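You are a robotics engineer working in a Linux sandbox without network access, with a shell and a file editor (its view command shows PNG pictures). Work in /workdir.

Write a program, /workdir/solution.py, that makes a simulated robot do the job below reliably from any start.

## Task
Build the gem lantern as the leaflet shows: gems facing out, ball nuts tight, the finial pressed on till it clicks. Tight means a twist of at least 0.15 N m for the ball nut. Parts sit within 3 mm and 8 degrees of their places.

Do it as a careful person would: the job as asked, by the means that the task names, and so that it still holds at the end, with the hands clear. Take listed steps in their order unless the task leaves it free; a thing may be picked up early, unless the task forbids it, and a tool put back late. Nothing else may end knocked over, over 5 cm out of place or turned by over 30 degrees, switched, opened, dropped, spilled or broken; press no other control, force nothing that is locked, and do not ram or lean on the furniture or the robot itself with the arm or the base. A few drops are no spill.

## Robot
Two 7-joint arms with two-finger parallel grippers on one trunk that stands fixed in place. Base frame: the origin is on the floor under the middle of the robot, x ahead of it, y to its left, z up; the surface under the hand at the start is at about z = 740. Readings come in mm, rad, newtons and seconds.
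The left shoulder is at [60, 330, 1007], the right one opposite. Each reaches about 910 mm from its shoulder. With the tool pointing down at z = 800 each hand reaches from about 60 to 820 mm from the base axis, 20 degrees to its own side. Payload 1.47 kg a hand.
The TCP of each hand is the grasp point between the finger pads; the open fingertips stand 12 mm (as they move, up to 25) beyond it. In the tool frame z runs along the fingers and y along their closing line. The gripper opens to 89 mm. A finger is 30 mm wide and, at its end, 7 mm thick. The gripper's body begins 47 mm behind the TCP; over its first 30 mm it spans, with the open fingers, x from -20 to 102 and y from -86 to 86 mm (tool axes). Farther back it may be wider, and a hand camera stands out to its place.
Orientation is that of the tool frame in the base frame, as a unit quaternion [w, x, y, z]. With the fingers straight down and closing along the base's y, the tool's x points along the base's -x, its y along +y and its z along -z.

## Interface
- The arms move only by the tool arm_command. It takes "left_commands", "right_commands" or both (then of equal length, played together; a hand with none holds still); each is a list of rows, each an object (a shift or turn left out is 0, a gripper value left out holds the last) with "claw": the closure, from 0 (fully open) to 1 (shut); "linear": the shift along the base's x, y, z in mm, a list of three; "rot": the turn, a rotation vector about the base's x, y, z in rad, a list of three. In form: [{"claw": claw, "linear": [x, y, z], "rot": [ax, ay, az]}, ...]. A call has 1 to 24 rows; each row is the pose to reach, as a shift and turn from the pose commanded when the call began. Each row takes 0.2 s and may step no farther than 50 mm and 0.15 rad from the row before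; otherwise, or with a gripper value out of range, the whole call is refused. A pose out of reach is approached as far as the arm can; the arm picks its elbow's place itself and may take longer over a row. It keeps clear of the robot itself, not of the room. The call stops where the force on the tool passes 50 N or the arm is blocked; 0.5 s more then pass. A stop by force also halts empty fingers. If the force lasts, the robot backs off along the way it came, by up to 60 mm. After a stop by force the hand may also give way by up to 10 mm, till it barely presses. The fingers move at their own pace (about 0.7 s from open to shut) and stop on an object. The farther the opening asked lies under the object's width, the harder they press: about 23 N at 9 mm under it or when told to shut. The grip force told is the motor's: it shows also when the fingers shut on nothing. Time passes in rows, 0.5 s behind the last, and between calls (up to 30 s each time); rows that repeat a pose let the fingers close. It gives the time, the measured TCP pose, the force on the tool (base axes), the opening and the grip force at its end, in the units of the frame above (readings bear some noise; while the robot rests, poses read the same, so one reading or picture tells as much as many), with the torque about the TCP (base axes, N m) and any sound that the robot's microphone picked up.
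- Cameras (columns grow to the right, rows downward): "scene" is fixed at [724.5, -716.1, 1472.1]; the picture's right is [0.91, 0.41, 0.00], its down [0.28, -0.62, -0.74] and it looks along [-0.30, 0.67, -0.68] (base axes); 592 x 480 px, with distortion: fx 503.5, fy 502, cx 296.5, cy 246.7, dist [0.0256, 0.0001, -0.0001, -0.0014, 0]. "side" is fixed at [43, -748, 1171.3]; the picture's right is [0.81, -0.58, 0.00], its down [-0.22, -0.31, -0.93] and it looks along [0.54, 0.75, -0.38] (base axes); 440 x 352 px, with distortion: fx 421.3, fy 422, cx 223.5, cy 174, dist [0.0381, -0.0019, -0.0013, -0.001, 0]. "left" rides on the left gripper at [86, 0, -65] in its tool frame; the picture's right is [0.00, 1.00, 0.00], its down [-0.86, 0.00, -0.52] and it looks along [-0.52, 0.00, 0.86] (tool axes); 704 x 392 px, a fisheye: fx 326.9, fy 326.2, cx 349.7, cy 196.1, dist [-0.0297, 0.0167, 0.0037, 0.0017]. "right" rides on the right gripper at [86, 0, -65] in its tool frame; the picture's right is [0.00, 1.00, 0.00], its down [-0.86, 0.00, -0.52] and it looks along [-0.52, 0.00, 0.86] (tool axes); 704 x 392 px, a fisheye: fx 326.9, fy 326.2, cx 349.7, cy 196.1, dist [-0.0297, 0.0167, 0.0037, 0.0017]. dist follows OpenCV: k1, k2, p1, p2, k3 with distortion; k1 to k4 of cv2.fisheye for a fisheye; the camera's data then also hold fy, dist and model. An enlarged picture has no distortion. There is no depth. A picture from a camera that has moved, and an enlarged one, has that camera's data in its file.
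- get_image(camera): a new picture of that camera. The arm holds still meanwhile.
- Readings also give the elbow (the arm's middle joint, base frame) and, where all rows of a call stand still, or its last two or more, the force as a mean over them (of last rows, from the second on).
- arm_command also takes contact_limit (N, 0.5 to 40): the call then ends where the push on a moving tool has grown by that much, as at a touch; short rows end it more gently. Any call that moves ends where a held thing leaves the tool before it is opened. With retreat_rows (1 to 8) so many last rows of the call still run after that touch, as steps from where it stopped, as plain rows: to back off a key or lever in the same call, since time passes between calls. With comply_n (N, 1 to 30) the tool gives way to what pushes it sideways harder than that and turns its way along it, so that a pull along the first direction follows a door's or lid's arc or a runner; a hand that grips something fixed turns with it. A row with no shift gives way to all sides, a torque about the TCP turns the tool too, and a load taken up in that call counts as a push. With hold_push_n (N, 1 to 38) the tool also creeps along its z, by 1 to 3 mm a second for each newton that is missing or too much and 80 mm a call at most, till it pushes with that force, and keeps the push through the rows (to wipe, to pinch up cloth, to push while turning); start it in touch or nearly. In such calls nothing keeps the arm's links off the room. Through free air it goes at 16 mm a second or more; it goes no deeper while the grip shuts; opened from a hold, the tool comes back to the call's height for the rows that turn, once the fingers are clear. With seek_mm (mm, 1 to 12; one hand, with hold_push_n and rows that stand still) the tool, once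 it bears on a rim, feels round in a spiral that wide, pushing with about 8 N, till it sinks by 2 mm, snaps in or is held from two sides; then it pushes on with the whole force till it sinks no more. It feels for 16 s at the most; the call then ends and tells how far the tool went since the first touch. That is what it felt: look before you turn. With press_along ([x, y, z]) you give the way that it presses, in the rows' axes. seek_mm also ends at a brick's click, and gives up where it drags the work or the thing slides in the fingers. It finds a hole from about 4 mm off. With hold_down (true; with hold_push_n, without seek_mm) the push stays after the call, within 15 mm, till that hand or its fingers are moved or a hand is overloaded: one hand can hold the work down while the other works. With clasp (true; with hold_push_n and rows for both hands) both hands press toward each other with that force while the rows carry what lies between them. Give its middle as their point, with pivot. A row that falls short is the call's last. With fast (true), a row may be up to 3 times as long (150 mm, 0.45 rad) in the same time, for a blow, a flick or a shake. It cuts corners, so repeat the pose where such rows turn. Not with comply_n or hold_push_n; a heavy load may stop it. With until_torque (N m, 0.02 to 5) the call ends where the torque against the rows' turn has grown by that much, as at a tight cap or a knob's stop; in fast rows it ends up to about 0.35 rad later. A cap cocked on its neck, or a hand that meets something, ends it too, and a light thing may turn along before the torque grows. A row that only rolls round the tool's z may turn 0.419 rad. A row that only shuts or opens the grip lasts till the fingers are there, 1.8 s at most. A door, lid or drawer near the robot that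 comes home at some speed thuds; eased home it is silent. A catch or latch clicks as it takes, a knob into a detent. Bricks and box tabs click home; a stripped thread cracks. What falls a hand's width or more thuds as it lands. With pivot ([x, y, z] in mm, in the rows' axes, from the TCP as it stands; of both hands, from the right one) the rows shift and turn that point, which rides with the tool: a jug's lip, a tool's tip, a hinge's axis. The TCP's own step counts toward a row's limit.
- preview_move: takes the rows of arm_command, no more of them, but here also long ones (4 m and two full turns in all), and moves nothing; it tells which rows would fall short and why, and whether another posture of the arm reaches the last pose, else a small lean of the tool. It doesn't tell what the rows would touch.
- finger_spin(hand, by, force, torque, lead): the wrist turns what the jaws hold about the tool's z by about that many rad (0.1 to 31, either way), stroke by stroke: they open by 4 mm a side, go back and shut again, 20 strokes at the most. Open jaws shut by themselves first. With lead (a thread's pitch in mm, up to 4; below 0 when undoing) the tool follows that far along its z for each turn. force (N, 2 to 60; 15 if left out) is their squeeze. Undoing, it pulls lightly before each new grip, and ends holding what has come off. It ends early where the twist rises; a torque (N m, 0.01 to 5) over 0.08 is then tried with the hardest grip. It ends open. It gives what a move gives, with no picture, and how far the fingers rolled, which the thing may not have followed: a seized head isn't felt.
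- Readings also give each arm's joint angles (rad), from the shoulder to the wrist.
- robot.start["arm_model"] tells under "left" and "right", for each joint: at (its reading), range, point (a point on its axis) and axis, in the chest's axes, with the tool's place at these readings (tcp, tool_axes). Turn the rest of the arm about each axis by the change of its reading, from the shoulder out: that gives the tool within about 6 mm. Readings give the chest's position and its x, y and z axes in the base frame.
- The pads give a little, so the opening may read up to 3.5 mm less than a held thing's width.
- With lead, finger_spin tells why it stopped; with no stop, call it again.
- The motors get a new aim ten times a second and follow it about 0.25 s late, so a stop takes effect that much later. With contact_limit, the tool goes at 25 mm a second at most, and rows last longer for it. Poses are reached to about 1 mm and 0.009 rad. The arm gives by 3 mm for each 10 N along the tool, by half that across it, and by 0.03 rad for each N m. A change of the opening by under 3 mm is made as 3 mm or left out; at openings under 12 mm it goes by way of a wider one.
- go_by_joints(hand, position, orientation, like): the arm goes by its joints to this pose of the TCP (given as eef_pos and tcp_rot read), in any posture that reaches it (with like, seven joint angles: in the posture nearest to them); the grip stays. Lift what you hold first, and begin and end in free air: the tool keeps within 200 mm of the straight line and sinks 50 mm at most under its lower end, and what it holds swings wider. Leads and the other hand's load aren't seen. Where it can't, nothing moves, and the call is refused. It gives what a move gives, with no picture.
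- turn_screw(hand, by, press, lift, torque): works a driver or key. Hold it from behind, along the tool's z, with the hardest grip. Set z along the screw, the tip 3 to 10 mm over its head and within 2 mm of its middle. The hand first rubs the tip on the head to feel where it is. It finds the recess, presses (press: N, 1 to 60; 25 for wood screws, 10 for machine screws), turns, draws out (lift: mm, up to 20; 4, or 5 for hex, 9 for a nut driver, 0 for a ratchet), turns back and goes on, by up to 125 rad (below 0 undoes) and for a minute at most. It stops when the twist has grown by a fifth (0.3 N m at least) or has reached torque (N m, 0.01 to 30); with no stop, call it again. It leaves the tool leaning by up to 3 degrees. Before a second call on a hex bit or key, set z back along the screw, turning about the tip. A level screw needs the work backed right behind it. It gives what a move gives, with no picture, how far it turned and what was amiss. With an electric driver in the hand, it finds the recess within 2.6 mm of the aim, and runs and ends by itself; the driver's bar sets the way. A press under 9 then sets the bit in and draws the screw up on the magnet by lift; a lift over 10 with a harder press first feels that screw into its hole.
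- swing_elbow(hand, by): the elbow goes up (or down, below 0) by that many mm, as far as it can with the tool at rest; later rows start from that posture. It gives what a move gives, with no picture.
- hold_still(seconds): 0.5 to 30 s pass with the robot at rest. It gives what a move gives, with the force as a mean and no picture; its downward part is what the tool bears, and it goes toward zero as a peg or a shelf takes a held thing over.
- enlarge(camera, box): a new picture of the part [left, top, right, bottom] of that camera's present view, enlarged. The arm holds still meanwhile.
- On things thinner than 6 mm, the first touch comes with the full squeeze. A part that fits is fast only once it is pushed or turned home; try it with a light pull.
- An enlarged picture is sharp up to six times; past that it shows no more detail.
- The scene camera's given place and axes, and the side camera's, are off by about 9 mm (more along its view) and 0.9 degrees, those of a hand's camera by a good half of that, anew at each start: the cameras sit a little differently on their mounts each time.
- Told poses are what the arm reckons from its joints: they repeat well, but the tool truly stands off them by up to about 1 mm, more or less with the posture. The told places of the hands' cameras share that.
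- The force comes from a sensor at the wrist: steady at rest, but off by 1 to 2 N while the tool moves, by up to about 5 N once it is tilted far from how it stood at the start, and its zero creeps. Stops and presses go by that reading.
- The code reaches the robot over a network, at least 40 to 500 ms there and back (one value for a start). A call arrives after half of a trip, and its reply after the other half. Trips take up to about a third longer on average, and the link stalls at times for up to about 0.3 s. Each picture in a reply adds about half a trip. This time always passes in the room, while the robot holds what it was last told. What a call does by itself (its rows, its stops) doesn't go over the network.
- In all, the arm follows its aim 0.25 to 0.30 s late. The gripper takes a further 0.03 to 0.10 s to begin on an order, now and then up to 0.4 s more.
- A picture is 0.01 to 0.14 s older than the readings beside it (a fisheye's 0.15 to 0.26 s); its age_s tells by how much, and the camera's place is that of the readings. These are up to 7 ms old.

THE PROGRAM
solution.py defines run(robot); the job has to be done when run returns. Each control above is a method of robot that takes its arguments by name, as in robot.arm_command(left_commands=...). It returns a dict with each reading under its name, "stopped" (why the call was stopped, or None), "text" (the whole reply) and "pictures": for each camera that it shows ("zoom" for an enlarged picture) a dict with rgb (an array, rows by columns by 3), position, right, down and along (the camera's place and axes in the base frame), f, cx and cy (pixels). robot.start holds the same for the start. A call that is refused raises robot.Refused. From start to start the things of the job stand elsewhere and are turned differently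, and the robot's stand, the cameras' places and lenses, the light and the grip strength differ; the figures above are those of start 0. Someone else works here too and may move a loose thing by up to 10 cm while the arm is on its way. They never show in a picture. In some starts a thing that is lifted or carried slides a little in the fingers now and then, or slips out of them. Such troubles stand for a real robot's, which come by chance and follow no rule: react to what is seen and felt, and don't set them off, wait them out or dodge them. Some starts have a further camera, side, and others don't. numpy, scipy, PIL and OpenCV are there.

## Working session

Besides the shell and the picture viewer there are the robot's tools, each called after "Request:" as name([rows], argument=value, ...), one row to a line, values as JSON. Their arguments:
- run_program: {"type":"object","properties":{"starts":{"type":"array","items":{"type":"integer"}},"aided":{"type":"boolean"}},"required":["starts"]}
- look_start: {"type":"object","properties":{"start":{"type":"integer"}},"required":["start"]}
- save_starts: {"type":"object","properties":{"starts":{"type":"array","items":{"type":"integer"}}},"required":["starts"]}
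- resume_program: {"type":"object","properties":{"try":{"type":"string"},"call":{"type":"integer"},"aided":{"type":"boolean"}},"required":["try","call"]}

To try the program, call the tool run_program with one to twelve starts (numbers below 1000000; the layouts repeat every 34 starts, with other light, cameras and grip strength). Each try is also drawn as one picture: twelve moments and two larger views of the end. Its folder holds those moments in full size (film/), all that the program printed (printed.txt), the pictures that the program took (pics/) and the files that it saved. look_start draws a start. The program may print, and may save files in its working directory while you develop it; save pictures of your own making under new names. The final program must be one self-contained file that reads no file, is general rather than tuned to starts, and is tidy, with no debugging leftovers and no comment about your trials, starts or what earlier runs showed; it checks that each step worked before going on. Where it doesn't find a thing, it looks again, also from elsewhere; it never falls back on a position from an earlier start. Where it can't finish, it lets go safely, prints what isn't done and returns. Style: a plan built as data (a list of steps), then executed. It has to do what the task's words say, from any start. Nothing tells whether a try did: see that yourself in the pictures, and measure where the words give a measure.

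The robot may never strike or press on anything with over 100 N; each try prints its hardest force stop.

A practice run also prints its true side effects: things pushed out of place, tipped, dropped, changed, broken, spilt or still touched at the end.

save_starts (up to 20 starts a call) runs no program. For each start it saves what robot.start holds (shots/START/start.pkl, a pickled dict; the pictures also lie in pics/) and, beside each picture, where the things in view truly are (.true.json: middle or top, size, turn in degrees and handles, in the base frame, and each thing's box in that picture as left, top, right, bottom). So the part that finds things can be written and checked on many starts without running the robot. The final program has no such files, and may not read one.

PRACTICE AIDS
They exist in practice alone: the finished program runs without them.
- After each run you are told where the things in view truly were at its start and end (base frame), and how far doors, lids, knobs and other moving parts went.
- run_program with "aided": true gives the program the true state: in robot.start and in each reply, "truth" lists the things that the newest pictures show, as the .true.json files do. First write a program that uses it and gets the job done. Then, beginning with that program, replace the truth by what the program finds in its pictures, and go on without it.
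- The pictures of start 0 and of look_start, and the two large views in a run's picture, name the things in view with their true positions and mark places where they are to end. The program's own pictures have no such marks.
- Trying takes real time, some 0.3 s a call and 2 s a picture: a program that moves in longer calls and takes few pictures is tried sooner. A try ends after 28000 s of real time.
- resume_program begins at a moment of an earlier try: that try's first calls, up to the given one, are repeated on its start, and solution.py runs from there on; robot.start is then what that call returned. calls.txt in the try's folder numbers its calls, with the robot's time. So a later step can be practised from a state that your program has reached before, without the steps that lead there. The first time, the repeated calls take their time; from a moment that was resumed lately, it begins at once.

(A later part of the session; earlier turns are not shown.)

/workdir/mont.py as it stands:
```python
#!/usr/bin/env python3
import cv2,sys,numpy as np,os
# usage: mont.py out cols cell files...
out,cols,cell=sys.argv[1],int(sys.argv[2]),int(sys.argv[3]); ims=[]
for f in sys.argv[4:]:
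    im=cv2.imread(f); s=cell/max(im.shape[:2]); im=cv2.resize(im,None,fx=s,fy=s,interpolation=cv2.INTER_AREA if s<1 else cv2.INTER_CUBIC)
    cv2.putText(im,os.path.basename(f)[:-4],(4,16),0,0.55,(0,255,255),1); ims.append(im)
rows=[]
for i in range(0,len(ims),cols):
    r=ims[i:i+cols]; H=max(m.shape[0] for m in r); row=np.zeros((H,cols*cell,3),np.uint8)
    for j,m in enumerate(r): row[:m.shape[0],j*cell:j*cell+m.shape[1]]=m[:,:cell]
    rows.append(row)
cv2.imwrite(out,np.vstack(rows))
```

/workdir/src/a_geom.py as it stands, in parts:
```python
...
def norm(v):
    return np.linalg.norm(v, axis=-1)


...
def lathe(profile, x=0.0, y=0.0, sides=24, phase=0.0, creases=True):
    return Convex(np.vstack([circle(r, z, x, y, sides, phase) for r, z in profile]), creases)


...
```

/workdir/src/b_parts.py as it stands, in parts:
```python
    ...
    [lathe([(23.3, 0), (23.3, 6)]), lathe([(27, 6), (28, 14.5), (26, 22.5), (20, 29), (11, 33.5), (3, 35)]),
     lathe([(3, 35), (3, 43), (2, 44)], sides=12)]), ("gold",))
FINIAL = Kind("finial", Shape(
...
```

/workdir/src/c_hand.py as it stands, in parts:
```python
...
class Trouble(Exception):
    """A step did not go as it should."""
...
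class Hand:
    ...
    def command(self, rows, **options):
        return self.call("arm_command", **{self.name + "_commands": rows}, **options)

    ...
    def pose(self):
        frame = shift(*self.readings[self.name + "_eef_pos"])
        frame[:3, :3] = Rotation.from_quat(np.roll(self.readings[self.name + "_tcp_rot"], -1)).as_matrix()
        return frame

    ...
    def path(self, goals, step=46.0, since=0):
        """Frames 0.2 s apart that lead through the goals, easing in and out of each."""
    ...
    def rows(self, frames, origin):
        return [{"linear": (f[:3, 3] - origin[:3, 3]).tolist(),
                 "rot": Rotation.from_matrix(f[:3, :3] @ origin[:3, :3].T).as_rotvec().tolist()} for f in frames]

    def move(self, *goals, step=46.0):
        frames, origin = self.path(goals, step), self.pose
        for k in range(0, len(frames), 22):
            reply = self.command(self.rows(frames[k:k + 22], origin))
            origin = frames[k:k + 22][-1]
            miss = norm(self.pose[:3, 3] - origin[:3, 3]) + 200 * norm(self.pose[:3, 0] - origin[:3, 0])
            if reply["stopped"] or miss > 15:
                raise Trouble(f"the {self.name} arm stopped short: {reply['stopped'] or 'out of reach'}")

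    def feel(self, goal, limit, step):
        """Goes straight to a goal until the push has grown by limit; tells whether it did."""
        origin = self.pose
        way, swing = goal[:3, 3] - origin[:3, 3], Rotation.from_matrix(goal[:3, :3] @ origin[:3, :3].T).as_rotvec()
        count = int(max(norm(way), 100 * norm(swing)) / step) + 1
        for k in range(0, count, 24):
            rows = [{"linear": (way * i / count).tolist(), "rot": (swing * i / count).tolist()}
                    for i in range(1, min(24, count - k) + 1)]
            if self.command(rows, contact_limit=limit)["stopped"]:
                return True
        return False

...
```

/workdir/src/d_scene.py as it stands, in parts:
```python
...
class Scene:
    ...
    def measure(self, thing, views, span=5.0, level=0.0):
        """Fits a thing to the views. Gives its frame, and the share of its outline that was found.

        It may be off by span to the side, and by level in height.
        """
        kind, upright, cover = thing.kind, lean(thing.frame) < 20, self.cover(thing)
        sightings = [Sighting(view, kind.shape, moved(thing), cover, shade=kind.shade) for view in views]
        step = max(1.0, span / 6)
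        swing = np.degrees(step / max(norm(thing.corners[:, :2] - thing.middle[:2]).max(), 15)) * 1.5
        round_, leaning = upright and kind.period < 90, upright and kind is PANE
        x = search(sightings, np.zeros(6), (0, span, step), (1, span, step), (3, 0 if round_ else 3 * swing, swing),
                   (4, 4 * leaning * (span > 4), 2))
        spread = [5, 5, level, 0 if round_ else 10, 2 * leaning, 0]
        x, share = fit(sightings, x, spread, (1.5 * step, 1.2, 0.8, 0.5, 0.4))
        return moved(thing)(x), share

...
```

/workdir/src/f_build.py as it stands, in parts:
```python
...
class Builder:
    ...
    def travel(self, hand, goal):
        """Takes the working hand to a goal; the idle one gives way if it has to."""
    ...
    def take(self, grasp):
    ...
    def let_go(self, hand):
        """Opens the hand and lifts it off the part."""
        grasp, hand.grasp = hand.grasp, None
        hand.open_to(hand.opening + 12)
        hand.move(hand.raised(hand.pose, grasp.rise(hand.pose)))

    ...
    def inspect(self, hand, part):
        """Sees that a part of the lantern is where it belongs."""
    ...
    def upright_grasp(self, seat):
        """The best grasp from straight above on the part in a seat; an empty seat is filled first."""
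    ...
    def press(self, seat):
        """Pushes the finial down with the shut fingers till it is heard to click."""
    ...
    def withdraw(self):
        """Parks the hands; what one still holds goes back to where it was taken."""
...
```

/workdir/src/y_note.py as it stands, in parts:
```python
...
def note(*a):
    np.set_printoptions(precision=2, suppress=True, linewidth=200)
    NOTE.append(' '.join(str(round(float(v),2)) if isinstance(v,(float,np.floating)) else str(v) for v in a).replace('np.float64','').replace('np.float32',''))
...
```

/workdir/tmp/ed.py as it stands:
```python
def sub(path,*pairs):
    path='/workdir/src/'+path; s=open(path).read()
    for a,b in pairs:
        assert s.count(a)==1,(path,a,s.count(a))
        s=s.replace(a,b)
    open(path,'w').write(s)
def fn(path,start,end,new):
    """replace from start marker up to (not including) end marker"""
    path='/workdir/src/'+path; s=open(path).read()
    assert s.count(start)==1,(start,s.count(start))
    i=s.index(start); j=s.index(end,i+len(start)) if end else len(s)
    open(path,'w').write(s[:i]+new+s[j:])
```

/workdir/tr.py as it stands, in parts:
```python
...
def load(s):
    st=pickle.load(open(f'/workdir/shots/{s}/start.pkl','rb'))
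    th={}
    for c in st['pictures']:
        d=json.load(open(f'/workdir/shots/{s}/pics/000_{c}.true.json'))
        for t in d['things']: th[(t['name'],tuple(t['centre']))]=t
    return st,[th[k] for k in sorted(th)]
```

```bash
cd /workdir; cat src/g_plan.py src/y_note.py src/z_rec.py; cat res.py; cat tmp/ed.py tmp/ld.py; cat st.py; cat nt.sh
```

```text
# ---------------------------------------------------------------- the plan

SEATS = [Seat(HOLDER, shift(z=18), 5, 30, (BASE,)),
         Seat(CANDLE, shift(z=22.5), 27.5, 53, (HOLDER,)),
         *(Seat(POST, shift(x, y, 14), 114.3, 139, (BASE,)) for x, y in RODS),
         *(Seat(PANE, turn(z=90 * k) @ shift(0, 44, 18), 96, 133, (POST,), hue) for k, hue in enumerate(2 * PANE.hues)),
         Seat(TOP, shift(z=114), 14.3, 39, (BASE, POST)),
         *(Seat(NUT, shift(x, y, 119), 9.3, 34, (BASE, TOP)) for x, y in RODS),
         Seat(DOME, shift(z=127), 6, 36, (TOP,)),
         Seat(FINIAL, shift(z=162), 9, 34, (DOME,))]

FASTENINGS = {NUT: ("tighten", Builder.tighten), FINIAL: ("press home", Builder.press)}

PLAN = [("find the things", Builder.find_things, ()),
        ("bring the base within reach", Builder.fetch_base, ()),
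        ("make room around the base", Builder.make_room, ()),
        *((f"{verb} a {seat.kind.name}", action, (seat,)) for seat in SEATS
          for verb, action in [("fit", Builder.fit_part), FASTENINGS.get(seat.kind, (None, None))] if action),
        ("take the hands away", Builder.withdraw, ())]
TRIES = 4


def carry_out(builder, action, arguments):
    """Does one step, trying again after a trouble; gives the last trouble if it stays undone."""
    for attempt in range(TRIES):
        try:
            if attempt:
                builder.recover()
            return action(builder, *arguments)
        except Trouble as trouble:
            note("TROUBLE", builder.hands[0].readings["t"], trouble)
            last = trouble
    return last


def run(robot):
    builder = Builder(robot)
    for k, (name, action, arguments) in enumerate(PLAN):
        trouble = carry_out(builder, action, arguments)
        if trouble:
            print(f"Could not {name}: {trouble}.")
            print("Not done:", "; ".join(step[0] for step in PLAN[k:-1]) or name)
            carry_out(builder, Builder.withdraw, ())
            return
    print("The lantern is built.")


NOTE = []
def note(*a):
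    np.set_printoptions(precision=2, suppress=True, linewidth=200)
    NOTE.append(' '.join(str(round(float(v),2)) if isinstance(v,(float,np.floating)) else str(v) for v in a).replace('np.float64','').replace('np.float32',''))
_DBG=[0]
def debug(sights,x):
    ims={}
    for s in sights:
        im=ims.setdefault(id(s.view),s.view.rgb[...,::-1].copy())
        for p in s.sample(x)[1]: cv2.circle(im,(int(round(p[0]*16)),int(round(p[1]*16))),12,(0,0,255),-1,cv2.LINE_AA,4)
    _DBG[0]+=1; NOTE[-1]+=' d%03d'%_DBG[0]
    cv2.imwrite('d%03d.jpg'%_DBG[0],np.hstack([cv2.resize(m,(704*m.shape[1]//m.shape[0],704)) for m in ims.values()]))


import pickle as _pickle, time as _time, base64 as _b64, zlib as _zlib, traceback as _tb
class _Rec:
    def __init__(s,robot):
        s._r=robot; s.start=robot.start; s.Refused=robot.Refused; s.log=[('start',{},s._strip(robot.start))]
    def _strip(s,r):
        r=dict(r); r['pictures']={c:{k:(v if k!='rgb' else v.shape) for k,v in p.items()} for c,p in (r.get('pictures') or {}).items()}; return r
    def __getattr__(s,name):
        def f(**kw):
            try: r=getattr(s._r,name)(**kw)
            except s._r.Refused as e: s.log.append((name,kw,str(e))); raise
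            s.log.append((name,kw,s._strip(r))); return r
        return f
def _state(b):
    T=b.scene.things; g=lambda q:q and (b.hands.index(q.hand),T.index(q.thing),q.in_hand.copy(),q.width)
    return dict(things=[(t.kind.name,t.frame.copy(),T.index(t.on) if t.on else None,t.lost,t.hue) for t in T],bare=np.packbits(b.scene.bare),
        hands=[(h.mount.copy(),h.table.copy(),g(h.grasp)) for h in b.hands],parallax=b.parallax.copy(),latest=g(b.latest))
def _restore(b,st):
    T=b.scene.things; g=lambda q:q and Grasp(b.hands[q[0]],T[q[1]],q[2],q[3])
    for t,(n,f,on,lost,hue) in zip(T,st['things']): t.frame=f.copy(); t.on=None if on is None else T[on]; t.lost=lost; t.hue=hue
    b.scene.bare=np.unpackbits(st['bare'])[:b.scene.bare.size].reshape(b.scene.bare.shape)
    for h,(m,tb,q) in zip(b.hands,st['hands']): h.mount=m; h.table[:]=tb; h.calibrated=True; h.grasp=g(q)
    b.parallax=st['parallax']; b.latest=g(st.get('latest'))
_run=run; _carry=carry_out; _STEPS=[]; _RESUME=None; _FIRST=0
def carry_out(builder,action,arguments):
    _STEPS.append((len(builder.hands[0].robot.log)-1,_state(builder),_FIRST+len(_STEPS))); note('STEP',_STEPS[-1][2],_STEPS[-1][0],action.__name__,round(_time.process_time()))
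    return _carry(builder,action,arguments)
def run(robot):
    global _FIRST
    r=_Rec(robot)
    if _RESUME:
        _FIRST,last,start,st=_pickle.loads(_zlib.decompress(_b64.b64decode(_RESUME)))
        r.start={**start,**robot.start,'pictures':{c:dict(p,rgb=np.zeros(p['rgb'],np.uint8)) for c,p in start['pictures'].items()}}
        r.log[0]=('start',{},r._strip(r.start))
        PLAN[:]=PLAN[_FIRST:last]; init=Builder.__init__
        def again(b,robot): init(b,robot); _restore(b,st)
        Builder.__init__=again
    try: _run(r)
    except Exception: note('CRASH',_tb.format_exc()); raise
    finally:
        _pickle.dump(r.log,open('rec.pkl','wb')); _pickle.dump(_STEPS,open('steps.pkl','wb'))
        if 'NOTE' in globals(): open('notes.txt','w').write('\n'.join(NOTE)+'\n')
# res.py run step [last] [as_step]: appends the state before that step to solution.py; prints the call to resume at
import sys,pickle,glob,zlib,base64,os
d=glob.glob('/workdir/runs/'+sys.argv[1])[0]; k=int(sys.argv[2]); last=int(sys.argv[3]) if len(sys.argv)>3 else 99
if os.path.exists(d+'/steps.pkl'): call,st=[(c,s) for c,s,i in pickle.load(open(d+'/steps.pkl','rb')) if i==k][0]
else: call,st=pickle.load(open(d+'/cap.pkl','rb'))['steps'][k]
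start=pickle.load(open(d+'/rec.pkl','rb'))[0][2]
first=int(sys.argv[4]) if len(sys.argv)>4 else k
open('/workdir/solution.py','a').write('\n_RESUME=%r\n'%base64.b64encode(zlib.compress(pickle.dumps((first,last,start,st)))))
print(os.path.basename(d),'call',call+len(open(d+'/calls.txt').readlines())-len(pickle.load(open(d+'/rec.pkl','rb')))+1)

def sub(path,*pairs):
    path='/workdir/src/'+path; s=open(path).read()
    for a,b in pairs:
        assert s.count(a)==1,(path,a,s.count(a))
        s=s.replace(a,b)
    open(path,'w').write(s)
def fn(path,start,end,new):
    """replace from start marker up to (not including) end marker"""
    path='/workdir/src/'+path; s=open(path).read()
    assert s.count(start)==1,(start,s.count(start))
    i=s.index(start); j=s.index(end,i+len(start)) if end else len(s)
    open(path,'w').write(s[:i]+new+s[j:])
import sys,pickle,glob,numpy as np
sys.path.insert(0,'/workdir')
import solution as S, dbg
def scene(st):
    sc=S.Scene([np.array([60,330,1007.]),np.array([60,-330,1007.])])
    for t,(n,f,on,lost,hue) in zip(sc.things,st['things']):
        assert t.kind.name==n; t.frame=f.copy(); t.on=None if on is None else sc.things[on]; t.lost=lost; t.hue=hue
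    sc.bare=np.unpackbits(st['bare'])[:sc.bare.size].reshape(sc.bare.shape)
    return sc
def view(d):
    v=S.View(dict(rgb=d['rgb'],f=d['f'],cx=d['centre'][0]+.5,cy=d['centre'][1]+.5),d['frame'],d['table']); v.tool=d['tool']; v.cover=[(S.jaws(round(d['opening'])),v.tool)]; return v
def cap(run): return pickle.load(open(glob.glob(f'/workdir/runs/{run}')[0]+'/cap.pkl','rb'))
from scipy.spatial.transform import Rotation
import cv2
class Run:
    def __init__(s,run):
        s.dir=glob.glob(f'/workdir/runs/{run}')[0]; s.log=pickle.load(open(s.dir+'/rec.pkl','rb')); s.steps=pickle.load(open(s.dir+'/steps.pkl','rb'))
        files=sorted(glob.glob(s.dir+'/pics/*zoom.png'),key=lambda f:int(f.split('/')[-1].split('_')[0]))
        s.looks=[i for i,(n,k,r) in enumerate(s.log) if n=='enlarge' and not isinstance(r,str)]
        s.file=dict(zip(s.looks,files[-len(s.looks):]))
    def step(s,k): return [(c,st) for c,st,i in s.steps if i==k][0]
    def view(s,i):
        name=s.log[i][1]['camera']; p=s.log[i][2]['pictures']['zoom']; mount,table,_=s.steps[-1][1]['hands'][name=='right']
        told=S.shift(*p['position']); told[:3,:3]=Rotation.from_matrix(np.column_stack([p[k] for k in ('right','down','along')])).as_matrix()
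        op=next(s.log[j][2][name+'_gripper_width'] for j in range(i,-1,-1) if isinstance(s.log[j][2],dict) and name+'_gripper_width' in s.log[j][2])
        v=S.View(dict(p,rgb=cv2.imread(s.file[i])[...,::-1]),told@mount,table); v.tool=told@S.inverse(S.CAMERA); v.cover=[(S.jaws(round(op)),v.tool)]; v.name=name
        return v
# st.py run-glob: statistics from notes
import sys,glob,re,numpy as np,collections
num=lambda s:[float(v) for v in re.findall(r'-?\d+\.?\d*(?:e-?\d+)?',s)]
see=collections.defaultdict(list); down=collections.defaultdict(list); sh=collections.defaultdict(list); gems=[]
for f in sorted(glob.glob(f'/workdir/runs/{sys.argv[1]}/notes.txt')):
    run=f.split('/')[-2]; kind=None; pecks=0; L=open(f).read().split('\n')
    for i,l in enumerate(L):
        w=l.split()
        if not w: continue
        if w[0]=='plan': kind=w[1]; (print(run,'stopover',l[:70]) if not l.endswith('None') else None)
        if w[0]=='see': see[w[1]].append((num(l.rsplit(' d',1)[0])[-1],run[4:]+w[-1]))
        if w[0]=='gems': gems+=num(l)
        if w[0]=='align':
            v=num(l.rsplit(' d',1)[0]); sh[kind].append(v[15:19])
            if max(abs(v[6]),abs(v[8]))>3.5 or abs(v[10])>3: print(run,'slide',kind,v[6],v[8],v[10],w[-1])
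            if np.hypot(v[0],v[1])>3.5: print(run,'lantern off',kind,v[:3],w[-1])
        if w[0]=='down':
            pecks+=1
            if not (i+1<len(L) and L[i+1].split()[:1]==['down']): down[w[1]].append((pecks,num(l)[4])); pecks=0
        if w[0]=='lead': print(run,l[:60])
        if w[0] in('TROUBLE','CRASH') and len(sys.argv)>2: print(run,l[:100])
for k,v in see.items(): print(k,'see',sorted(v)[:2],'| align min',np.min(sh[k],0).tolist() if sh[k] else '','| pecks',[p for p,z in down[k] if p>1],'of',len(down[k]),'z',(min(z for p,z in down[k]),max(z for p,z in down[k])) if down[k] else '')
print('gems',min(gems,default=0))
#!/bin/bash
# nt.sh run-glob [pattern] [tail]: compact notes
for f in /workdir/runs/$1/notes.txt; do echo "== $(basename $(dirname $f))"; grep -E "${2:-.}" $f | sed -E 's/ +/ /g; s/\[ /[/g; s/ \]/]/g' | cut -c1-${4:-170} | tail -${3:-30}; done
```

```bash
cd /workdir; cat calls.py; for r in 020_start109 020_start114 020_start131; do ./nt.sh $r 'STEP 2[23]|press|TROUBLE' 8; done; head -c 600 runs/021_start131/calls.txt; tail -5 runs/021_start131/calls.txt | cut -c1-200; grep -n "def press" -A22 runs/020_start109/solution.py 2>/dev/null | head -40; ls runs/020_start109 | grep -v jpg
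```

```text
import pickle,sys,glob,numpy as np
from scipy.spatial.transform import Rotation as R
L=pickle.load(open(glob.glob(f'/workdir/runs/{sys.argv[1]}')[0]+'/rec.pkl','rb')); a=int(sys.argv[2]); b=int(sys.argv[3]) if len(sys.argv)>3 else len(L)
for i in range(len(L))[a:b]:
    n,k,r=L[i]
    if isinstance(r,str): print(i,n,'REFUSED',r); continue
    if n=='enlarge': print(i,'look',k['camera']); continue
    if n=='hold_still': continue
    h=k.get('hand') or ('left' if 'left_commands' in k else 'right'); rows=k.get(h+'_commands',[{}])
    M=R.from_quat(np.roll(r[h+'_tcp_rot'],-1)).as_matrix()
    print(i,r['t'],h[0],n[:6] if n!='arm_command' else len(rows),{q:v for q,v in k.items() if 'commands' not in q and q!='hand'} or '',np.round(rows[-1].get('linear',[rows[-1].get('claw',0)]),1).tolist(),r[h+'_eef_pos'],'yaw %d tilt %d'%(np.degrees(np.arctan2(-M[0,1],M[1,1])),np.degrees(np.arccos(min(1,-M[2,2])))),'F',r[h+'_ft_force'],'w',r[h+'_gripper_width'],(r['stopped'] or '')[:110])
== 020_start109
TROUBLE 735.1 the nut slipped out of the fingers
STEP 22 723 fit_part 200
STEP 23 757 press 207
press 15 [0.8 -0.7 -0.1] [0.2 1.1 1.9]
press 25 snap [1.1 -1.7 -6.7] [-3.9 2.3 22.4]
== 020_start114
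press 15 [-0.2 0.2 0.1] [0.4 1.1 -0.5]
press 25 [0. 0.3 -0.2] [-4.8 -5.8 22.8]
press 36 [0.8 3. -10.9] [-4.9 -4. 30.6]
TROUBLE 1890.7 the right arm stopped short: out of reach
press 15 [0.2 0.3 0.] [0.2 0.7 -0.3]
press 25 [0.7 0.5 -0.6] [-5.2 -6.2 22.4]
press 36 [1.3 2.9 -10.6] [-5.5 -5. 30.2]
TROUBLE 1921.5 the right arm stopped short: out of reach
== 020_start131
press 15 [-0.1 0.1 0.] [-0.4 1.3 0.7]
press 25 [0.5 -1.4 -4.1] [-7.5 3.3 19.8]
press 36 [0.9 -2.3 -8.4] [-13.4 3.5 34.3]
TROUBLE 2095.7 the left arm stopped short: out of reach
press 15 [-0.3 0. -0.2] [-0.8 1.1 0.]
press 25 [0.4 -1.8 -5.9] [-9.1 2.6 18.3]
press 36 [0.5 -2.4 -8.9] [-10.6 2.3 30.1]
TROUBLE 2126.0 the left arm stopped short: out of reach
1 1.0 s arm_command
2 2.3 s arm_command
3 7.6 s arm_command
4 11.8 s arm_command
5 17.1 s arm_command
6 21.1 s arm_command
7 22.2 s arm_command
8 24.0 s arm_command
9 25.3 s hold_still
10 26.9 s arm_command
11 27.2 s enlarge
12 29.1 s arm_command
13 29.4 s enlarge
14 31.3 s enlarge
15 33.7 s arm_command
16 35.0 s hold_still
17 35.3 s enlarge
18 37.5 s arm_command
19 38.8 s hold_still
20 39.0 s enlarge
21 41.9 s arm_command
22 43.2 s hold_still
23 43.5 s enlarge
24 45.7 s arm_command
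25 47.0 s hold_still
26 47.2 s enlarge
27 49.5 s arm_command
28 50.8 s hold_still
29 51.1 s enlarge
30 55.3 s ar779 2039.3 s hold_still
780 2039.6 s enlarge
781 2045.3 s arm_command
782 2050.8 s arm_command
783 2051.8 s arm_command
1397:    def press(self, seat):
1398-        """Pushes the finial down, harder each time, till it is heard to click."""
1399-        self.fit_part(seat) if not self.scene.occupant(seat) else None
1400-        grasp = self.upright_grasp(seat)
1401-        hand = grasp.hand
1402-        self.take(grasp)
1403-        start, hand.heard = hand.pose, ""
1404-        for push in (15, 25, 36):
1405-            hand.feel(shift(z=-18) @ start, push, 0.8)
1406-            note("press", push, hand.heard, (hand.pose - start)[:3, 3], hand.force)
1407-            if "snap" in hand.heard or "click" in hand.heard:
1408-                break
1409-        self.let_go(hand)
1410-        self.locate(hand, grasp.thing, 3)
1411-        if "snap" not in hand.heard and "click" not in hand.heard:
1412-            raise Trouble("the finial does not click")
1413-
1414-    def withdraw(self):
1415-        for hand in self.hands:
1416-            self.park(hand)
1417-
1418-    def recover(self):
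1419-        """Gets ready for another try after a trouble."""
calls.txt
film
film.png
notes.txt
pics
printed.txt
rec.pkl
solution.py
steps.pkl
```

```bash
cd /workdir; python3 - <<'E'
import pickle,glob
for r in ['019_start5','020_start109','020_start114','020_start131','021_start131']:
    L=pickle.load(open(f'runs/{r}/rec.pkl','rb'))
    print(r,len(L),[(i,x[2]['text'].partition('heard:')[2][:40].strip()) for i,x in enumerate(L) if isinstance(x[2],dict) and 'heard' in x[2]['text']])
E
./nt.sh 020_start114 'STEP 2[23]|down finial' 8; ./nt.sh 020_start131 'STEP 2[23]|down finial' 8; python3 calls.py 021_start131 1 | cut -c1-220
```

```text
019_start5 293 [(64, 'thud\nstopped in row 9 (right hand): the'), (286, 'snap')]
020_start109 777 [(429, 'thud\nstopped in row 8 (left hand): the'), (769, 'snap')]
020_start114 747 [(699, 'snap')]
020_start131 818 [(769, 'snap')]
021_start131 27 [(11, 'snap')]
== 020_start114
STEP 22 644 fit_part 174
 down finial [0. 0.] [0.59 -0.18 0.67] [1. -0.7 1.5]
STEP 23 687 press 182
== 020_start131
STEP 22 722 fit_part 170
 down finial [0. 0.] [0.33 -0.5 0.96] [-0.4 1.6 3.9]
STEP 23 757 press 177
1 1999.8 l 1  [0.6] [638.7, 181.5, 990.6] yaw -80 tilt 34 F [-0.7, 0.9, 0.8] w 35.6 
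2 2001.0 l swing_ {'by': 200} [0] [638.7, 181.5, 990.6] yaw -80 tilt 34 F [-0.8, 0.9, 1.0] w 35.6 
3 2004.9 l 14  [3.6, -14.1, -1.7] [642.6, 167.4, 988.8] yaw -125 tilt 0 F [-0.5, 0.9, 0.0] w 35.6 
5 look left
6 2008.3 l 1  [1.0] [642.6, 167.4, 988.9] yaw -125 tilt 0 F [-0.4, 0.9, -0.1] w 0.0 
7 2009.4 l 1  [0.2, -1.7, -2.5] [642.3, 165.8, 986.2] yaw -125 tilt 0 F [0.0, 0.9, 0.1] w 0.0 
8 2013.2 l 16 {'contact_limit': 4} [0.5, -0.1, -31.8] [643.5, 165.8, 962.4] yaw -125 tilt 0 F [-0.2, 0.9, 1.1] w 0.0 stopped in row 15 (left hand): the force on the tool changed by as much as was asked; the commanded pos
9 2017.1 l 15 {'hold_push_n': 28} [0] [646.7, 164.6, 961.3] yaw -125 tilt 1 F [-4.1, 3.7, 28.2] w 0.0 
10 2020.9 l 15 {'hold_push_n': 37} [0] [648.8, 164.5, 961.1] yaw -125 tilt 2 F [-2.3, 3.2, 37.2] w 0.0 
11 2022.0 l 1  [-6.0, 1.2, 25.3] [638.8, 165.9, 962.2] yaw -125 tilt 1 F [2.2, 0.5, 6.3] w 0.0 
12 2024.2 l 1  [0.6] [638.7, 166.1, 961.9] yaw -125 tilt 1 F [-0.3, 0.6, -0.2] w 34.8 
13 2025.3 l swing_ {'by': 200} [0] [638.8, 166.1, 962.0] yaw -125 tilt 1 F [-0.2, 0.8, -0.2] w 34.8 
14 2027.0 l 3  [4.0, -0.4, 24.4] [641.4, 166.2, 981.3] yaw -125 tilt 0 F [-0.8, 0.8, -0.1] w 34.8 
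16 look left
17 2030.7 l 1  [1.0] [641.4, 166.3, 981.3] yaw -125 tilt 0 F [-0.5, 0.9, -0.1] w 0.0 
18 2031.7 l 1  [-0.3, -0.6, 2.9] [640.9, 166.2, 984.5] yaw -125 tilt 0 F [-0.3, 0.9, 0.2] w 0.0 
19 2035.5 l 17 {'contact_limit': 4} [0.2, -0.5, -32.3] [641.0, 165.2, 961.3] yaw -125 tilt 0 F [0.0, 0.8, 1.0] w 0.0 stopped in row 15 (left hand): the force on the tool changed by as much as was asked; the commanded pos
20 2036.6 l 1  [0.1, 0.5, 22.9] [640.7, 166.1, 983.1] yaw -125 tilt 0 F [-0.3, 1.2, -0.3] w 0.0 
21 2038.0 l 1  [0.6] [640.5, 166.2, 984.1] yaw -125 tilt 0 F [-0.5, 0.9, -0.1] w 34.8 
23 look left
24 2045.3 l 20  [-310.5, 353.8, 61.9] [330.7, 519.4, 1045.5] yaw -179 tilt 0 F [-0.3, 0.7, -0.4] w 34.8 
25 2050.8 r 22  [-270.1, -447.0, -6.2] [329.5, -520.1, 1046.5] yaw -180 tilt 0 F [-1.1, -0.6, 1.1] w 88.3 
26 2051.8 r 1  [0.0, 0.0, 0.0] [329.7, -519.9, 1046.5] yaw 179 tilt 0 F [-1.0, -0.7, 1.2] w 88.3 
```

```bash
cd /workdir; python3 calls.py 020_start114 694 706 | cut -c1-170; echo; python3 calls.py 020_start131 764 776 | cut -c1-170; echo;  python3 calls.py 020_start109 764 773 | cut -c1-170; echo; python3 calls.py 019_start5 281 290 | cut -c1-170
```

```text
695 look right
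696 1812.5 r 1  [0.1, -0.0, -3.2] [464.3, 150.7, 937.5] yaw -147 tilt 0 F [0.3, 1.0, -0.4] w 35.2 
697 1813.8 r 1  [0.9] [464.5, 150.5, 937.2] yaw -147 tilt 0 F [0.3, 1.0, -0.4] w 19.2 
698 1817.7 r 23 {'contact_limit': 15} [0.0, 0.0, -18.0] [464.8, 150.9, 937.2] yaw -147 tilt 0 F [-0.1, 0.6, 0.6] w 19.2 stopped in row 15 (right hand): the force on the t
699 1823.0 r 23 {'contact_limit': 25} [-0.3, -0.4, -18.0] [464.7, 150.6, 935.9] yaw -148 tilt 0 F [-5.1, -6.2, 22.2] w 19.2 
700 1824.6 r 1  [0.6] [464.7, 150.5, 935.7] yaw -147 tilt 0 F [0.2, 0.6, -0.6] w 31.2 
701 1826.0 r 2  [0.0, 0.0, 52.5] [464.0, 149.6, 971.6] yaw -148 tilt 0 F [0.4, 1.1, -0.3] w 31.2 
702 1827.3 r 1  [0.6] [463.9, 150.6, 971.1] yaw -147 tilt 0 F [0.5, 1.0, -0.7] w 35.2 
703 1830.8 r 12  [0.3, -0.1, 18.4] [464.6, 149.8, 989.5] yaw -102 tilt 0 F [0.1, 1.0, -1.0] w 35.2 
705 look right

765 look left
766 2013.0 l 1  [-0.9, -1.1, -2.0] [642.0, 165.3, 933.6] yaw -125 tilt 0 F [-0.6, 0.8, 0.1] w 35.6 
767 2014.2 l 1  [0.9] [642.0, 165.2, 934.3] yaw -125 tilt 0 F [-0.7, 1.1, 0.1] w 20.8 
768 2017.9 l 23 {'contact_limit': 15} [0.0, 0.0, -18.0] [642.0, 165.3, 933.9] yaw -125 tilt 0 F [-1.2, 1.3, 1.0] w 20.8 stopped in row 14 (left hand): the force on the to
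769 2023.3 l 23 {'contact_limit': 25} [0.0, -0.1, -17.6] [642.5, 165.7, 929.9] yaw -125 tilt 0 F [-10.0, 5.1, 20.2] w 20.8 
770 2025.5 l 1  [0.6] [642.5, 165.8, 930.2] yaw -125 tilt 0 F [-0.2, 1.4, 0.1] w 32.4 
771 2026.7 l 2  [0.0, 0.0, 52.5] [642.9, 165.1, 968.1] yaw -125 tilt 0 F [-0.7, 1.4, -0.5] w 32.4 
772 2028.7 l 1  [0.6] [642.0, 164.7, 968.2] yaw -125 tilt 0 F [-0.4, 1.1, 0.0] w 35.1 
773 2034.2 l 22  [0.2, 0.4, 18.4] [642.7, 165.3, 986.6] yaw 116 tilt 0 F [0.0, 1.0, -0.5] w 35.1 
774 2036.4 l 7  [0.0, 0.1, 0.0] [642.4, 165.4, 986.5] yaw 99 tilt 0 F [-0.4, 0.7, -0.3] w 35.1 

765 look left
766 1835.8 l 1  [-0.1, 1.4, -5.2] [292.2, 78.2, 934.2] yaw 102 tilt 0 F [0.2, 0.5, 0.4] w 35.2 
767 1837.1 l 1  [0.9] [292.1, 78.4, 933.9] yaw 103 tilt 0 F [0.5, 0.1, 0.5] w 20.8 
768 1839.8 l 23 {'contact_limit': 15} [0.0, 0.0, -18.0] [292.9, 77.7, 933.8] yaw 103 tilt 0 F [0.2, 1.1, 1.9] w 20.8 stopped in row 10 (left hand): the force on the tool 
769 1845.0 l 23 {'contact_limit': 25} [-0.8, 0.7, -17.9] [293.2, 76.7, 927.2] yaw 103 tilt 0 F [-3.9, 2.3, 22.4] w 20.8 
770 1846.5 l 1  [0.6] [293.1, 77.0, 927.2] yaw 103 tilt 0 F [0.3, 0.3, 0.4] w 33.2 
771 1847.6 l 2  [0.0, 0.0, 52.7] [291.6, 79.4, 967.9] yaw 103 tilt 0 F [0.4, 0.3, 0.7] w 33.2 

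282 look left
283 1856.1 l 1  [-2.0, 0.3, -4.9] [418.4, 88.0, 934.1] yaw -178 tilt 0 F [-0.1, 0.1, 0.4] w 35.3 
284 1857.1 l 1  [0.9] [418.4, 87.8, 933.8] yaw -178 tilt 0 F [-0.4, 0.7, 0.1] w 20.9 
285 1860.0 l 23 {'contact_limit': 15} [0.0, 0.0, -18.0] [419.7, 87.5, 934.1] yaw -179 tilt 0 F [0.2, 0.3, 1.0] w 20.9 stopped in row 11 (left hand): the force on the tool
286 1865.2 l 23 {'contact_limit': 25} [-1.3, 0.3, -18.3] [421.1, 87.1, 925.7] yaw -178 tilt 0 F [-3.0, 5.1, 22.3] w 20.9 
287 1866.9 l 1  [0.6] [420.9, 87.0, 925.7] yaw -178 tilt 0 F [0.0, 0.6, 0.4] w 33.1 
288 1867.9 l 2  [0.0, 0.0, 52.5] [417.1, 88.6, 967.9] yaw -178 tilt 0 F [-0.1, 0.9, 0.0] w 33.1 
```

```bash
cd /workdir/tmp; cat > e30.py <<'E'
from ed import *
fn('f_build.py','    def press(self, seat):','    def withdraw(self):','''    def press(self, seat):
        """Takes the finial from above and pushes it down, a little harder each time, till it is heard to click."""
        grasp = self.upright_grasp(seat)
        hand = grasp.hand
        if not self.clicked:
            self.take(grasp)
            rest, start = hand.force, hand.pose
            for _ in range(14):
                push = hand.force - rest
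                note("press", push, (hand.pose - start)[:3, 3], hand.heard[:6], hand.opening)
                if self.clicked or push[2] > 34 or hand.pose[2, 3] < start[2, 3] - 9:
                    break
                hand.command([{"linear": [0.25 * push[0], 0.25 * push[1], -3]}] * 2)
            self.let_go(hand)
        else:
            self.travel(hand, grasp.above)
        self.inspect(hand, grasp.thing)
        if not self.clicked:
            raise Trouble("the finial does not click")

''')
fn('c_hand.py','    def move(self, *goals, step=46.0):','    def feel(','''    def move(self, *goals, step=46.0):
        frames, origin = self.path(goals, step), self.pose
        for k in range(0, len(frames), 22):
            reply = self.command(self.rows(frames[k:k + 22], origin))
            origin = frames[k:k + 22][-1]
            if not reply["stopped"] and 5 < self.miss(origin) < 45:
                note(" again", (origin - self.pose)[:3, 3], self.miss(origin))
                reply = self.command(self.rows(self.path([origin], step), self.pose))
            if reply["stopped"] or self.miss(origin) > 15:
                raise Trouble(f"the {self.name} arm stopped short: {reply['stopped'] or 'out of reach'}")

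    def miss(self, frame):
        return norm(self.pose[:3, 3] - frame[:3, 3]) + 200 * norm(self.pose[:3, 0] - frame[:3, 0])

''')
sub('d_scene.py',('upright and kind.period < 90, upright','upright and kind.period < 45, upright'))
sub('b_parts.py',('lathe([(3, 35), (3, 43), (2, 44)], sides=12)','lathe([(2.5, 35), (2.5, 42), (1.8, 43)], sides=12)'))
E
python3 e30.py; cd ..; ./mk.sh; python3 res.py 020_start131 23 99 24
```

```text
020_start131 call 757
```

Request:
resume_program(try="020_start131", call=757)

```text
start 131: the program ran to its end; ended at 2040 s after 24 calls; force stops 0; side effects: none; picture: runs/022_start131/film.png
truly, at the start (base frame, mm): lantern base middle [715.0, 142.0, 804.0], turned -35.0 degrees; grooved post middle [508.0, 459.0, 802.0], turned -81.0 degrees; gem pane middle [568.0, 323.0, 793.0], turned -102.0 degrees; grooved post middle [560.0, 467.0, 802.0], turned -81.0 degrees; gem pane middle [615.0, 314.0, 793.0], turned -102.0 degrees; grooved post middle [611.0, 475.0, 802.0], turned -81.0 degrees; gem pane middle [709.0, 294.0, 793.0], turned -102.0 degrees; grooved post middle [662.0, 483.0, 802.0], turned -81.0 degrees; gem pane middle [662.0, 304.0, 793.0], turned -102.0 degrees; votive holder middle [826.0, -180.0, 756.0], turned 133.0 degrees; votive candle middle [766.0, 6.0, 779.0], turned -109.0 degrees; lantern top middle [585.0, -92.0, 749.0], turned 3.0 degrees; lantern dome middle [533.0, 72.0, 762.0], turned -139.0 degrees; ball nut middle [571.0, -248.0, 752.0], turned 113.0 degrees; ball nut middle [505.0, -208.0, 752.0], turned -167.0 degrees; ball nut middle [443.0, -176.0, 752.0], turned -150.0 degrees
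truly, at the end (base frame, mm): lantern base middle [641.0, 167.0, 804.0], turned -36.0 degrees; grooved post middle [580.0, 157.0, 804.0], turned -37.0 degrees; gem pane middle [605.0, 193.0, 805.0], turned -126.0 degrees; grooved post middle [631.0, 228.0, 804.0], turned -35.0 degrees; gem pane middle [614.0, 130.0, 805.0], turned -36.0 degrees; grooved post middle [651.0, 105.0, 804.0], turned -36.0 degrees; gem pane middle [678.0, 140.0, 805.0], turned 54.0 degrees; grooved post middle [703.0, 177.0, 804.0], turned -33.0 degrees; gem pane middle [668.0, 203.0, 805.0], turned 144.0 degrees; lantern top middle [641.0, 167.0, 863.0], turned 54.0 degrees; lantern dome middle [642.0, 166.0, 887.0], turned 6.0 degrees; ball nut middle [651.0, 106.0, 871.0], turned 106.0 degrees; ball nut middle [580.0, 157.0, 871.0], turned -127.0 degrees; ball nut middle [631.0, 229.0, 871.0], turned -125.0 degrees; ball nut middle [703.0, 177.0, 871.0], turned -13.0 degrees; dome finial middle [642.0, 166.0, 919.0], turned 101.0 degrees
The lantern is built.
```

```bash
cd /workdir; ./nt.sh 022_start131 . 30; python3 calls.py 022_start131 6 | cut -c1-150
```

```text
== 022_start131
STEP 24 0 press 1
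 elbow left [-0.42 0.35 0.57] [-0.42 0.35 0.57] [0. 0. 0.] None
see finial left [642.45 165.19 898.97] [0.18 -2.23 -3.59] 0.0 0.55 d001
see finial left [643.4 166.56 902.52] [0.95 1.37 3.55] 0.0 0.95 d002
 grip 19.2 [-0.6 1. 0.1] 20.9 0.46
press [0. 0. 0.] [0. 0. 0.] 19.2
press [-1.2 0.6 4.1] [0.2 -0.1 -0.1] 19.2
press [-3.4 1.5 8.5] [0.3 -0.1 -0.2] 19.2
press [-2. 1.2 12.] [0.3 -0.2 -0.3] 19.2
press [-3.3 1. 15.5] [0.3 -0.1 -0.3] 19.2
press [-3.8 1.8 18.5] [-0.1 0.1 -1.5] snap 19.2
 again [1.9 -1.2 13.68] 15.32
see finial left [643.88 166.77 901.61] [0.49 0.21 -0.9] 0.0 0.91 d003
STEP 25 21 withdraw 3
6 2008.8 l 4  [-0.2, -2.2, -18.8] [642.3, 165.8, 970.1] yaw -144 tilt 0 F [-0.2, 0.7, -0.3] w 35.6 
7 2011.5 l 9 {'contact_limit': 5} [0.1, -0.6, -34.2] [642.3, 164.2, 935.9] yaw -145 tilt 0 F [-0.1, 0.7, 0.1] w 35.6 
9 look left
10 2014.6 l 1  [1.0, 2.4, 0.3] [643.2, 166.9, 936.4] yaw -146 tilt 0 F [-0.5, 1.1, 0.3] w 35.6 
11 2016.1 l 1  [0.9] [643.4, 167.1, 936.4] yaw -146 tilt 0 F [-0.6, 1.0, 0.1] w 19.2 
12 2017.3 l 2  [0.0, 0.0, -3.0] [643.6, 167.0, 936.3] yaw -146 tilt 0 F [-1.8, 1.6, 4.2] w 19.2 
13 2018.5 l 2  [-0.3, 0.2, -3.0] [643.7, 167.0, 936.2] yaw -146 tilt 0 F [-4.0, 2.5, 8.6] w 19.2 
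14 2019.8 l 2  [-0.8, 0.4, -3.0] [643.7, 166.9, 936.1] yaw -146 tilt 0 F [-2.6, 2.2, 12.1] w 19.2 
15 2021.0 l 2  [-0.5, 0.3, -3.0] [643.7, 167.0, 936.1] yaw -146 tilt 0 F [-3.9, 2.0, 15.6] w 19.2 
16 2022.3 l 2  [-0.8, 0.2, -3.0] [643.3, 167.2, 934.9] yaw -146 tilt 0 F [-4.4, 2.8, 18.6] w 19.2 
17 2023.9 l 1  [0.6] [643.2, 167.3, 934.8] yaw -146 tilt 0 F [-0.2, 0.6, -0.1] w 31.3 
18 2025.2 l 2  [0.0, 0.0, 52.7] [641.3, 168.5, 973.8] yaw -146 tilt 0 F [0.1, 1.3, -0.1] w 31.3 
19 2026.2 l 1  [1.9, -1.2, 13.7] [643.1, 167.0, 986.7] yaw -146 tilt 0 F [-0.7, 1.2, -0.3] w 31.3 
21 look left
22 2033.4 l 19  [-313.4, 353.2, 58.5] [329.2, 520.0, 1045.6] yaw -179 tilt 0 F [-0.2, 0.8, 0.0] w 31.3 
23 2038.9 r 22  [-269.9, -447.0, -6.3] [330.4, -519.6, 1045.9] yaw 179 tilt 0 F [-0.8, -0.6, 1.1] w 88.3 
24 2040.0 r 1  [0.0, 0.0, 0.0] [330.4, -519.8, 1046.1] yaw 179 tilt 0 F [-0.9, -0.7, 1.0] w 88.3 
```

```bash
cd /workdir; python3 mont.py tmp/o.png 3 420 runs/022_start131/d00[123].jpg
```

```text
(no output)
```

View /workdir/tmp/o.png

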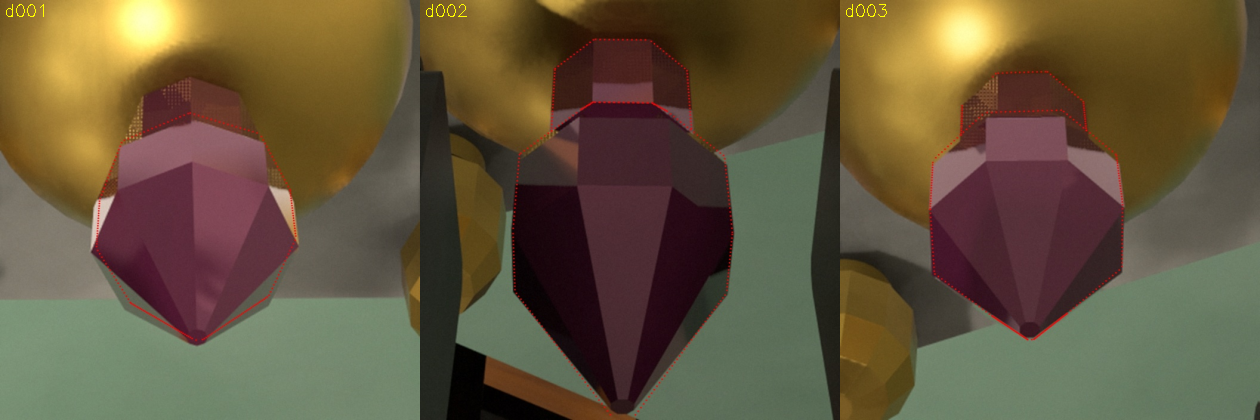

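```bash
cd /workdir; cat > jj.py <<'E'
import pickle,sys,glob,numpy as np
L=pickle.load(open(glob.glob(f'/workdir/runs/{sys.argv[1]}')[0]+'/rec.pkl','rb')); h=sys.argv[2]; last=None
a=int(sys.argv[3]) if len(sys.argv)>3 else 0; b=int(sys.argv[4]) if len(sys.argv)>4 else 10**6
for i,(n,k,r) in enumerate(L):
    if isinstance(r,str) or h+'_joint angles' not in r or not a<=i<=b: continue
    j=np.array(r[h+'_joint angles'])
    if last is None or np.abs(j-last).max()>0.6: print(i,n[:5],np.round(r[h+'_eef_pos']).astype(int).tolist(),np.round(j,2).tolist(),np.round(r[h+'_elbow']).astype(int).tolist()); last=j
E
./nt.sh 020_start102 TROUBLE 3; ./nt.sh 020_start120 TROUBLE 3; python3 jj.py 020_start102 right | tail -22; python3 - <<'E'
import pickle
L=pickle.load(open('/workdir/runs/020_start102/rec.pkl','rb'))
for h in ('left','right'): print(L[0][2]['arm_model'][h]['range'])
E
```

```text
== 020_start102
TROUBLE 1290.0 the right arm stopped short: out of reach
TROUBLE 1291.6 the right arm stopped short: out of reach
TROUBLE 1293.1 the right arm stopped short: out of reach
== 020_start120
TROUBLE 158.8 the left arm stopped short: out of reach
TROUBLE 162.8 the left arm stopped short: out of reach
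TROUBLE 166.7 the left arm stopped short: out of reach
0 start [443, -133, 1004] [0.93, -0.17, -0.43, 2.1, -0.07, 1.2, -2.61] [77, -344, 1304]
5 arm_c [351, -365, 1046] [0.34, -0.69, -0.33, 2.38, -0.21, 1.43, -1.14] [-75, -395, 1264]
6 arm_c [290, -520, 1046] [-0.14, -0.69, -0.4, 2.36, -0.25, 1.44, -0.42] [-91, -329, 1264]
42 arm_c [700, -380, 1046] [0.06, 0.38, -0.18, 1.41, 0.1, 1.11, -0.14] [216, -330, 1261]
48 arm_c [530, -110, 1046] [0.5, -0.05, -0.02, 1.94, -0.14, 1.02, 0.55] [94, -312, 1302]
54 arm_c [290, -520, 1047] [0.36, -0.9, -0.68, 2.33, -0.52, 1.59, -0.12] [-120, -432, 1221]
74 arm_c [676, -76, 817] [0.69, 0.91, -0.48, 1.22, 0.41, 1.12, -0.07] [276, -184, 1151]
91 arm_c [355, -294, 1046] [0.88, -0.76, -0.53, 2.35, -0.36, 1.48, 0.24] [-29, -477, 1250]
103 arm_c [639, -134, 1054] [0.72, 0.5, -0.81, 1.35, 0.85, 1.49, 1.45] [214, -245, 1247]
124 arm_c [778, -282, 867] [0.48, 0.89, -0.64, 1.24, 0.59, 0.92, -0.22] [301, -241, 1158]
135 arm_c [617, -86, 823] [1.02, 0.6, -0.65, 1.88, 0.55, 0.56, -0.19] [192, -177, 1226]
142 arm_c [301, -505, 1045] [0.6, -1.04, -0.75, 2.32, -0.63, 1.68, 0.07] [-112, -492, 1189]
155 arm_c [641, -134, 1054] [0.72, 0.52, -0.83, 1.33, 0.86, 1.51, 1.44] [217, -243, 1244]
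446 arm_c [290, -520, 1046] [0.56, -1.04, -0.75, 2.31, -0.64, 1.7, 0.03] [-119, -485, 1187]
448 arm_c [640, -135, 1053] [0.74, 0.5, -0.83, 1.35, 0.86, 1.5, 1.44] [214, -243, 1247]
468 arm_c [290, -520, 1046] [0.57, -1.06, -0.75, 2.31, -0.65, 1.7, 0.03] [-120, -489, 1184]
479 arm_c [642, -137, 1054] [0.74, 0.52, -0.86, 1.33, 0.88, 1.52, 1.44] [217, -241, 1244]
519 arm_c [586, -373, 817] [0.89, 0.51, -0.93, 2.17, 0.43, 0.51, 0.49] [200, -225, 1247]
529 arm_c [582, 86, 924] [1.25, 0.73, -0.75, 1.39, 0.33, 1.02, 0.7] [164, -129, 1201]
551 arm_c [315, -467, 1046] [0.88, -1.2, -0.74, 2.33, -0.72, 1.8, 0.36] [-78, -552, 1149]
574 arm_c [585, -316, 817] [2.05, -0.8, -1.86, 2.12, -1.26, 0.95, 1.42] [207, -503, 1200]
585 arm_c [660, 39, 924] [3.06, -1.28, -1.57, 1.17, -1.52, 1.55, 1.02] [344, -301, 1092]
[[-3.05433, 3.05433], [-2.02458, 2.05949], [-3.05433, 3.05433], [-0.05236, 3.15905], [-3.05433, 3.05433], [-1.65806, 3.10669], [-3.05433, 3.05433]]
[[-3.05433, 3.05433], [-2.02458, 2.05949], [-3.05433, 3.05433], [-0.05236, 3.15905], [-3.05433, 3.05433], [-1.65806, 3.10669], [-3.05433, 3.05433]]
```

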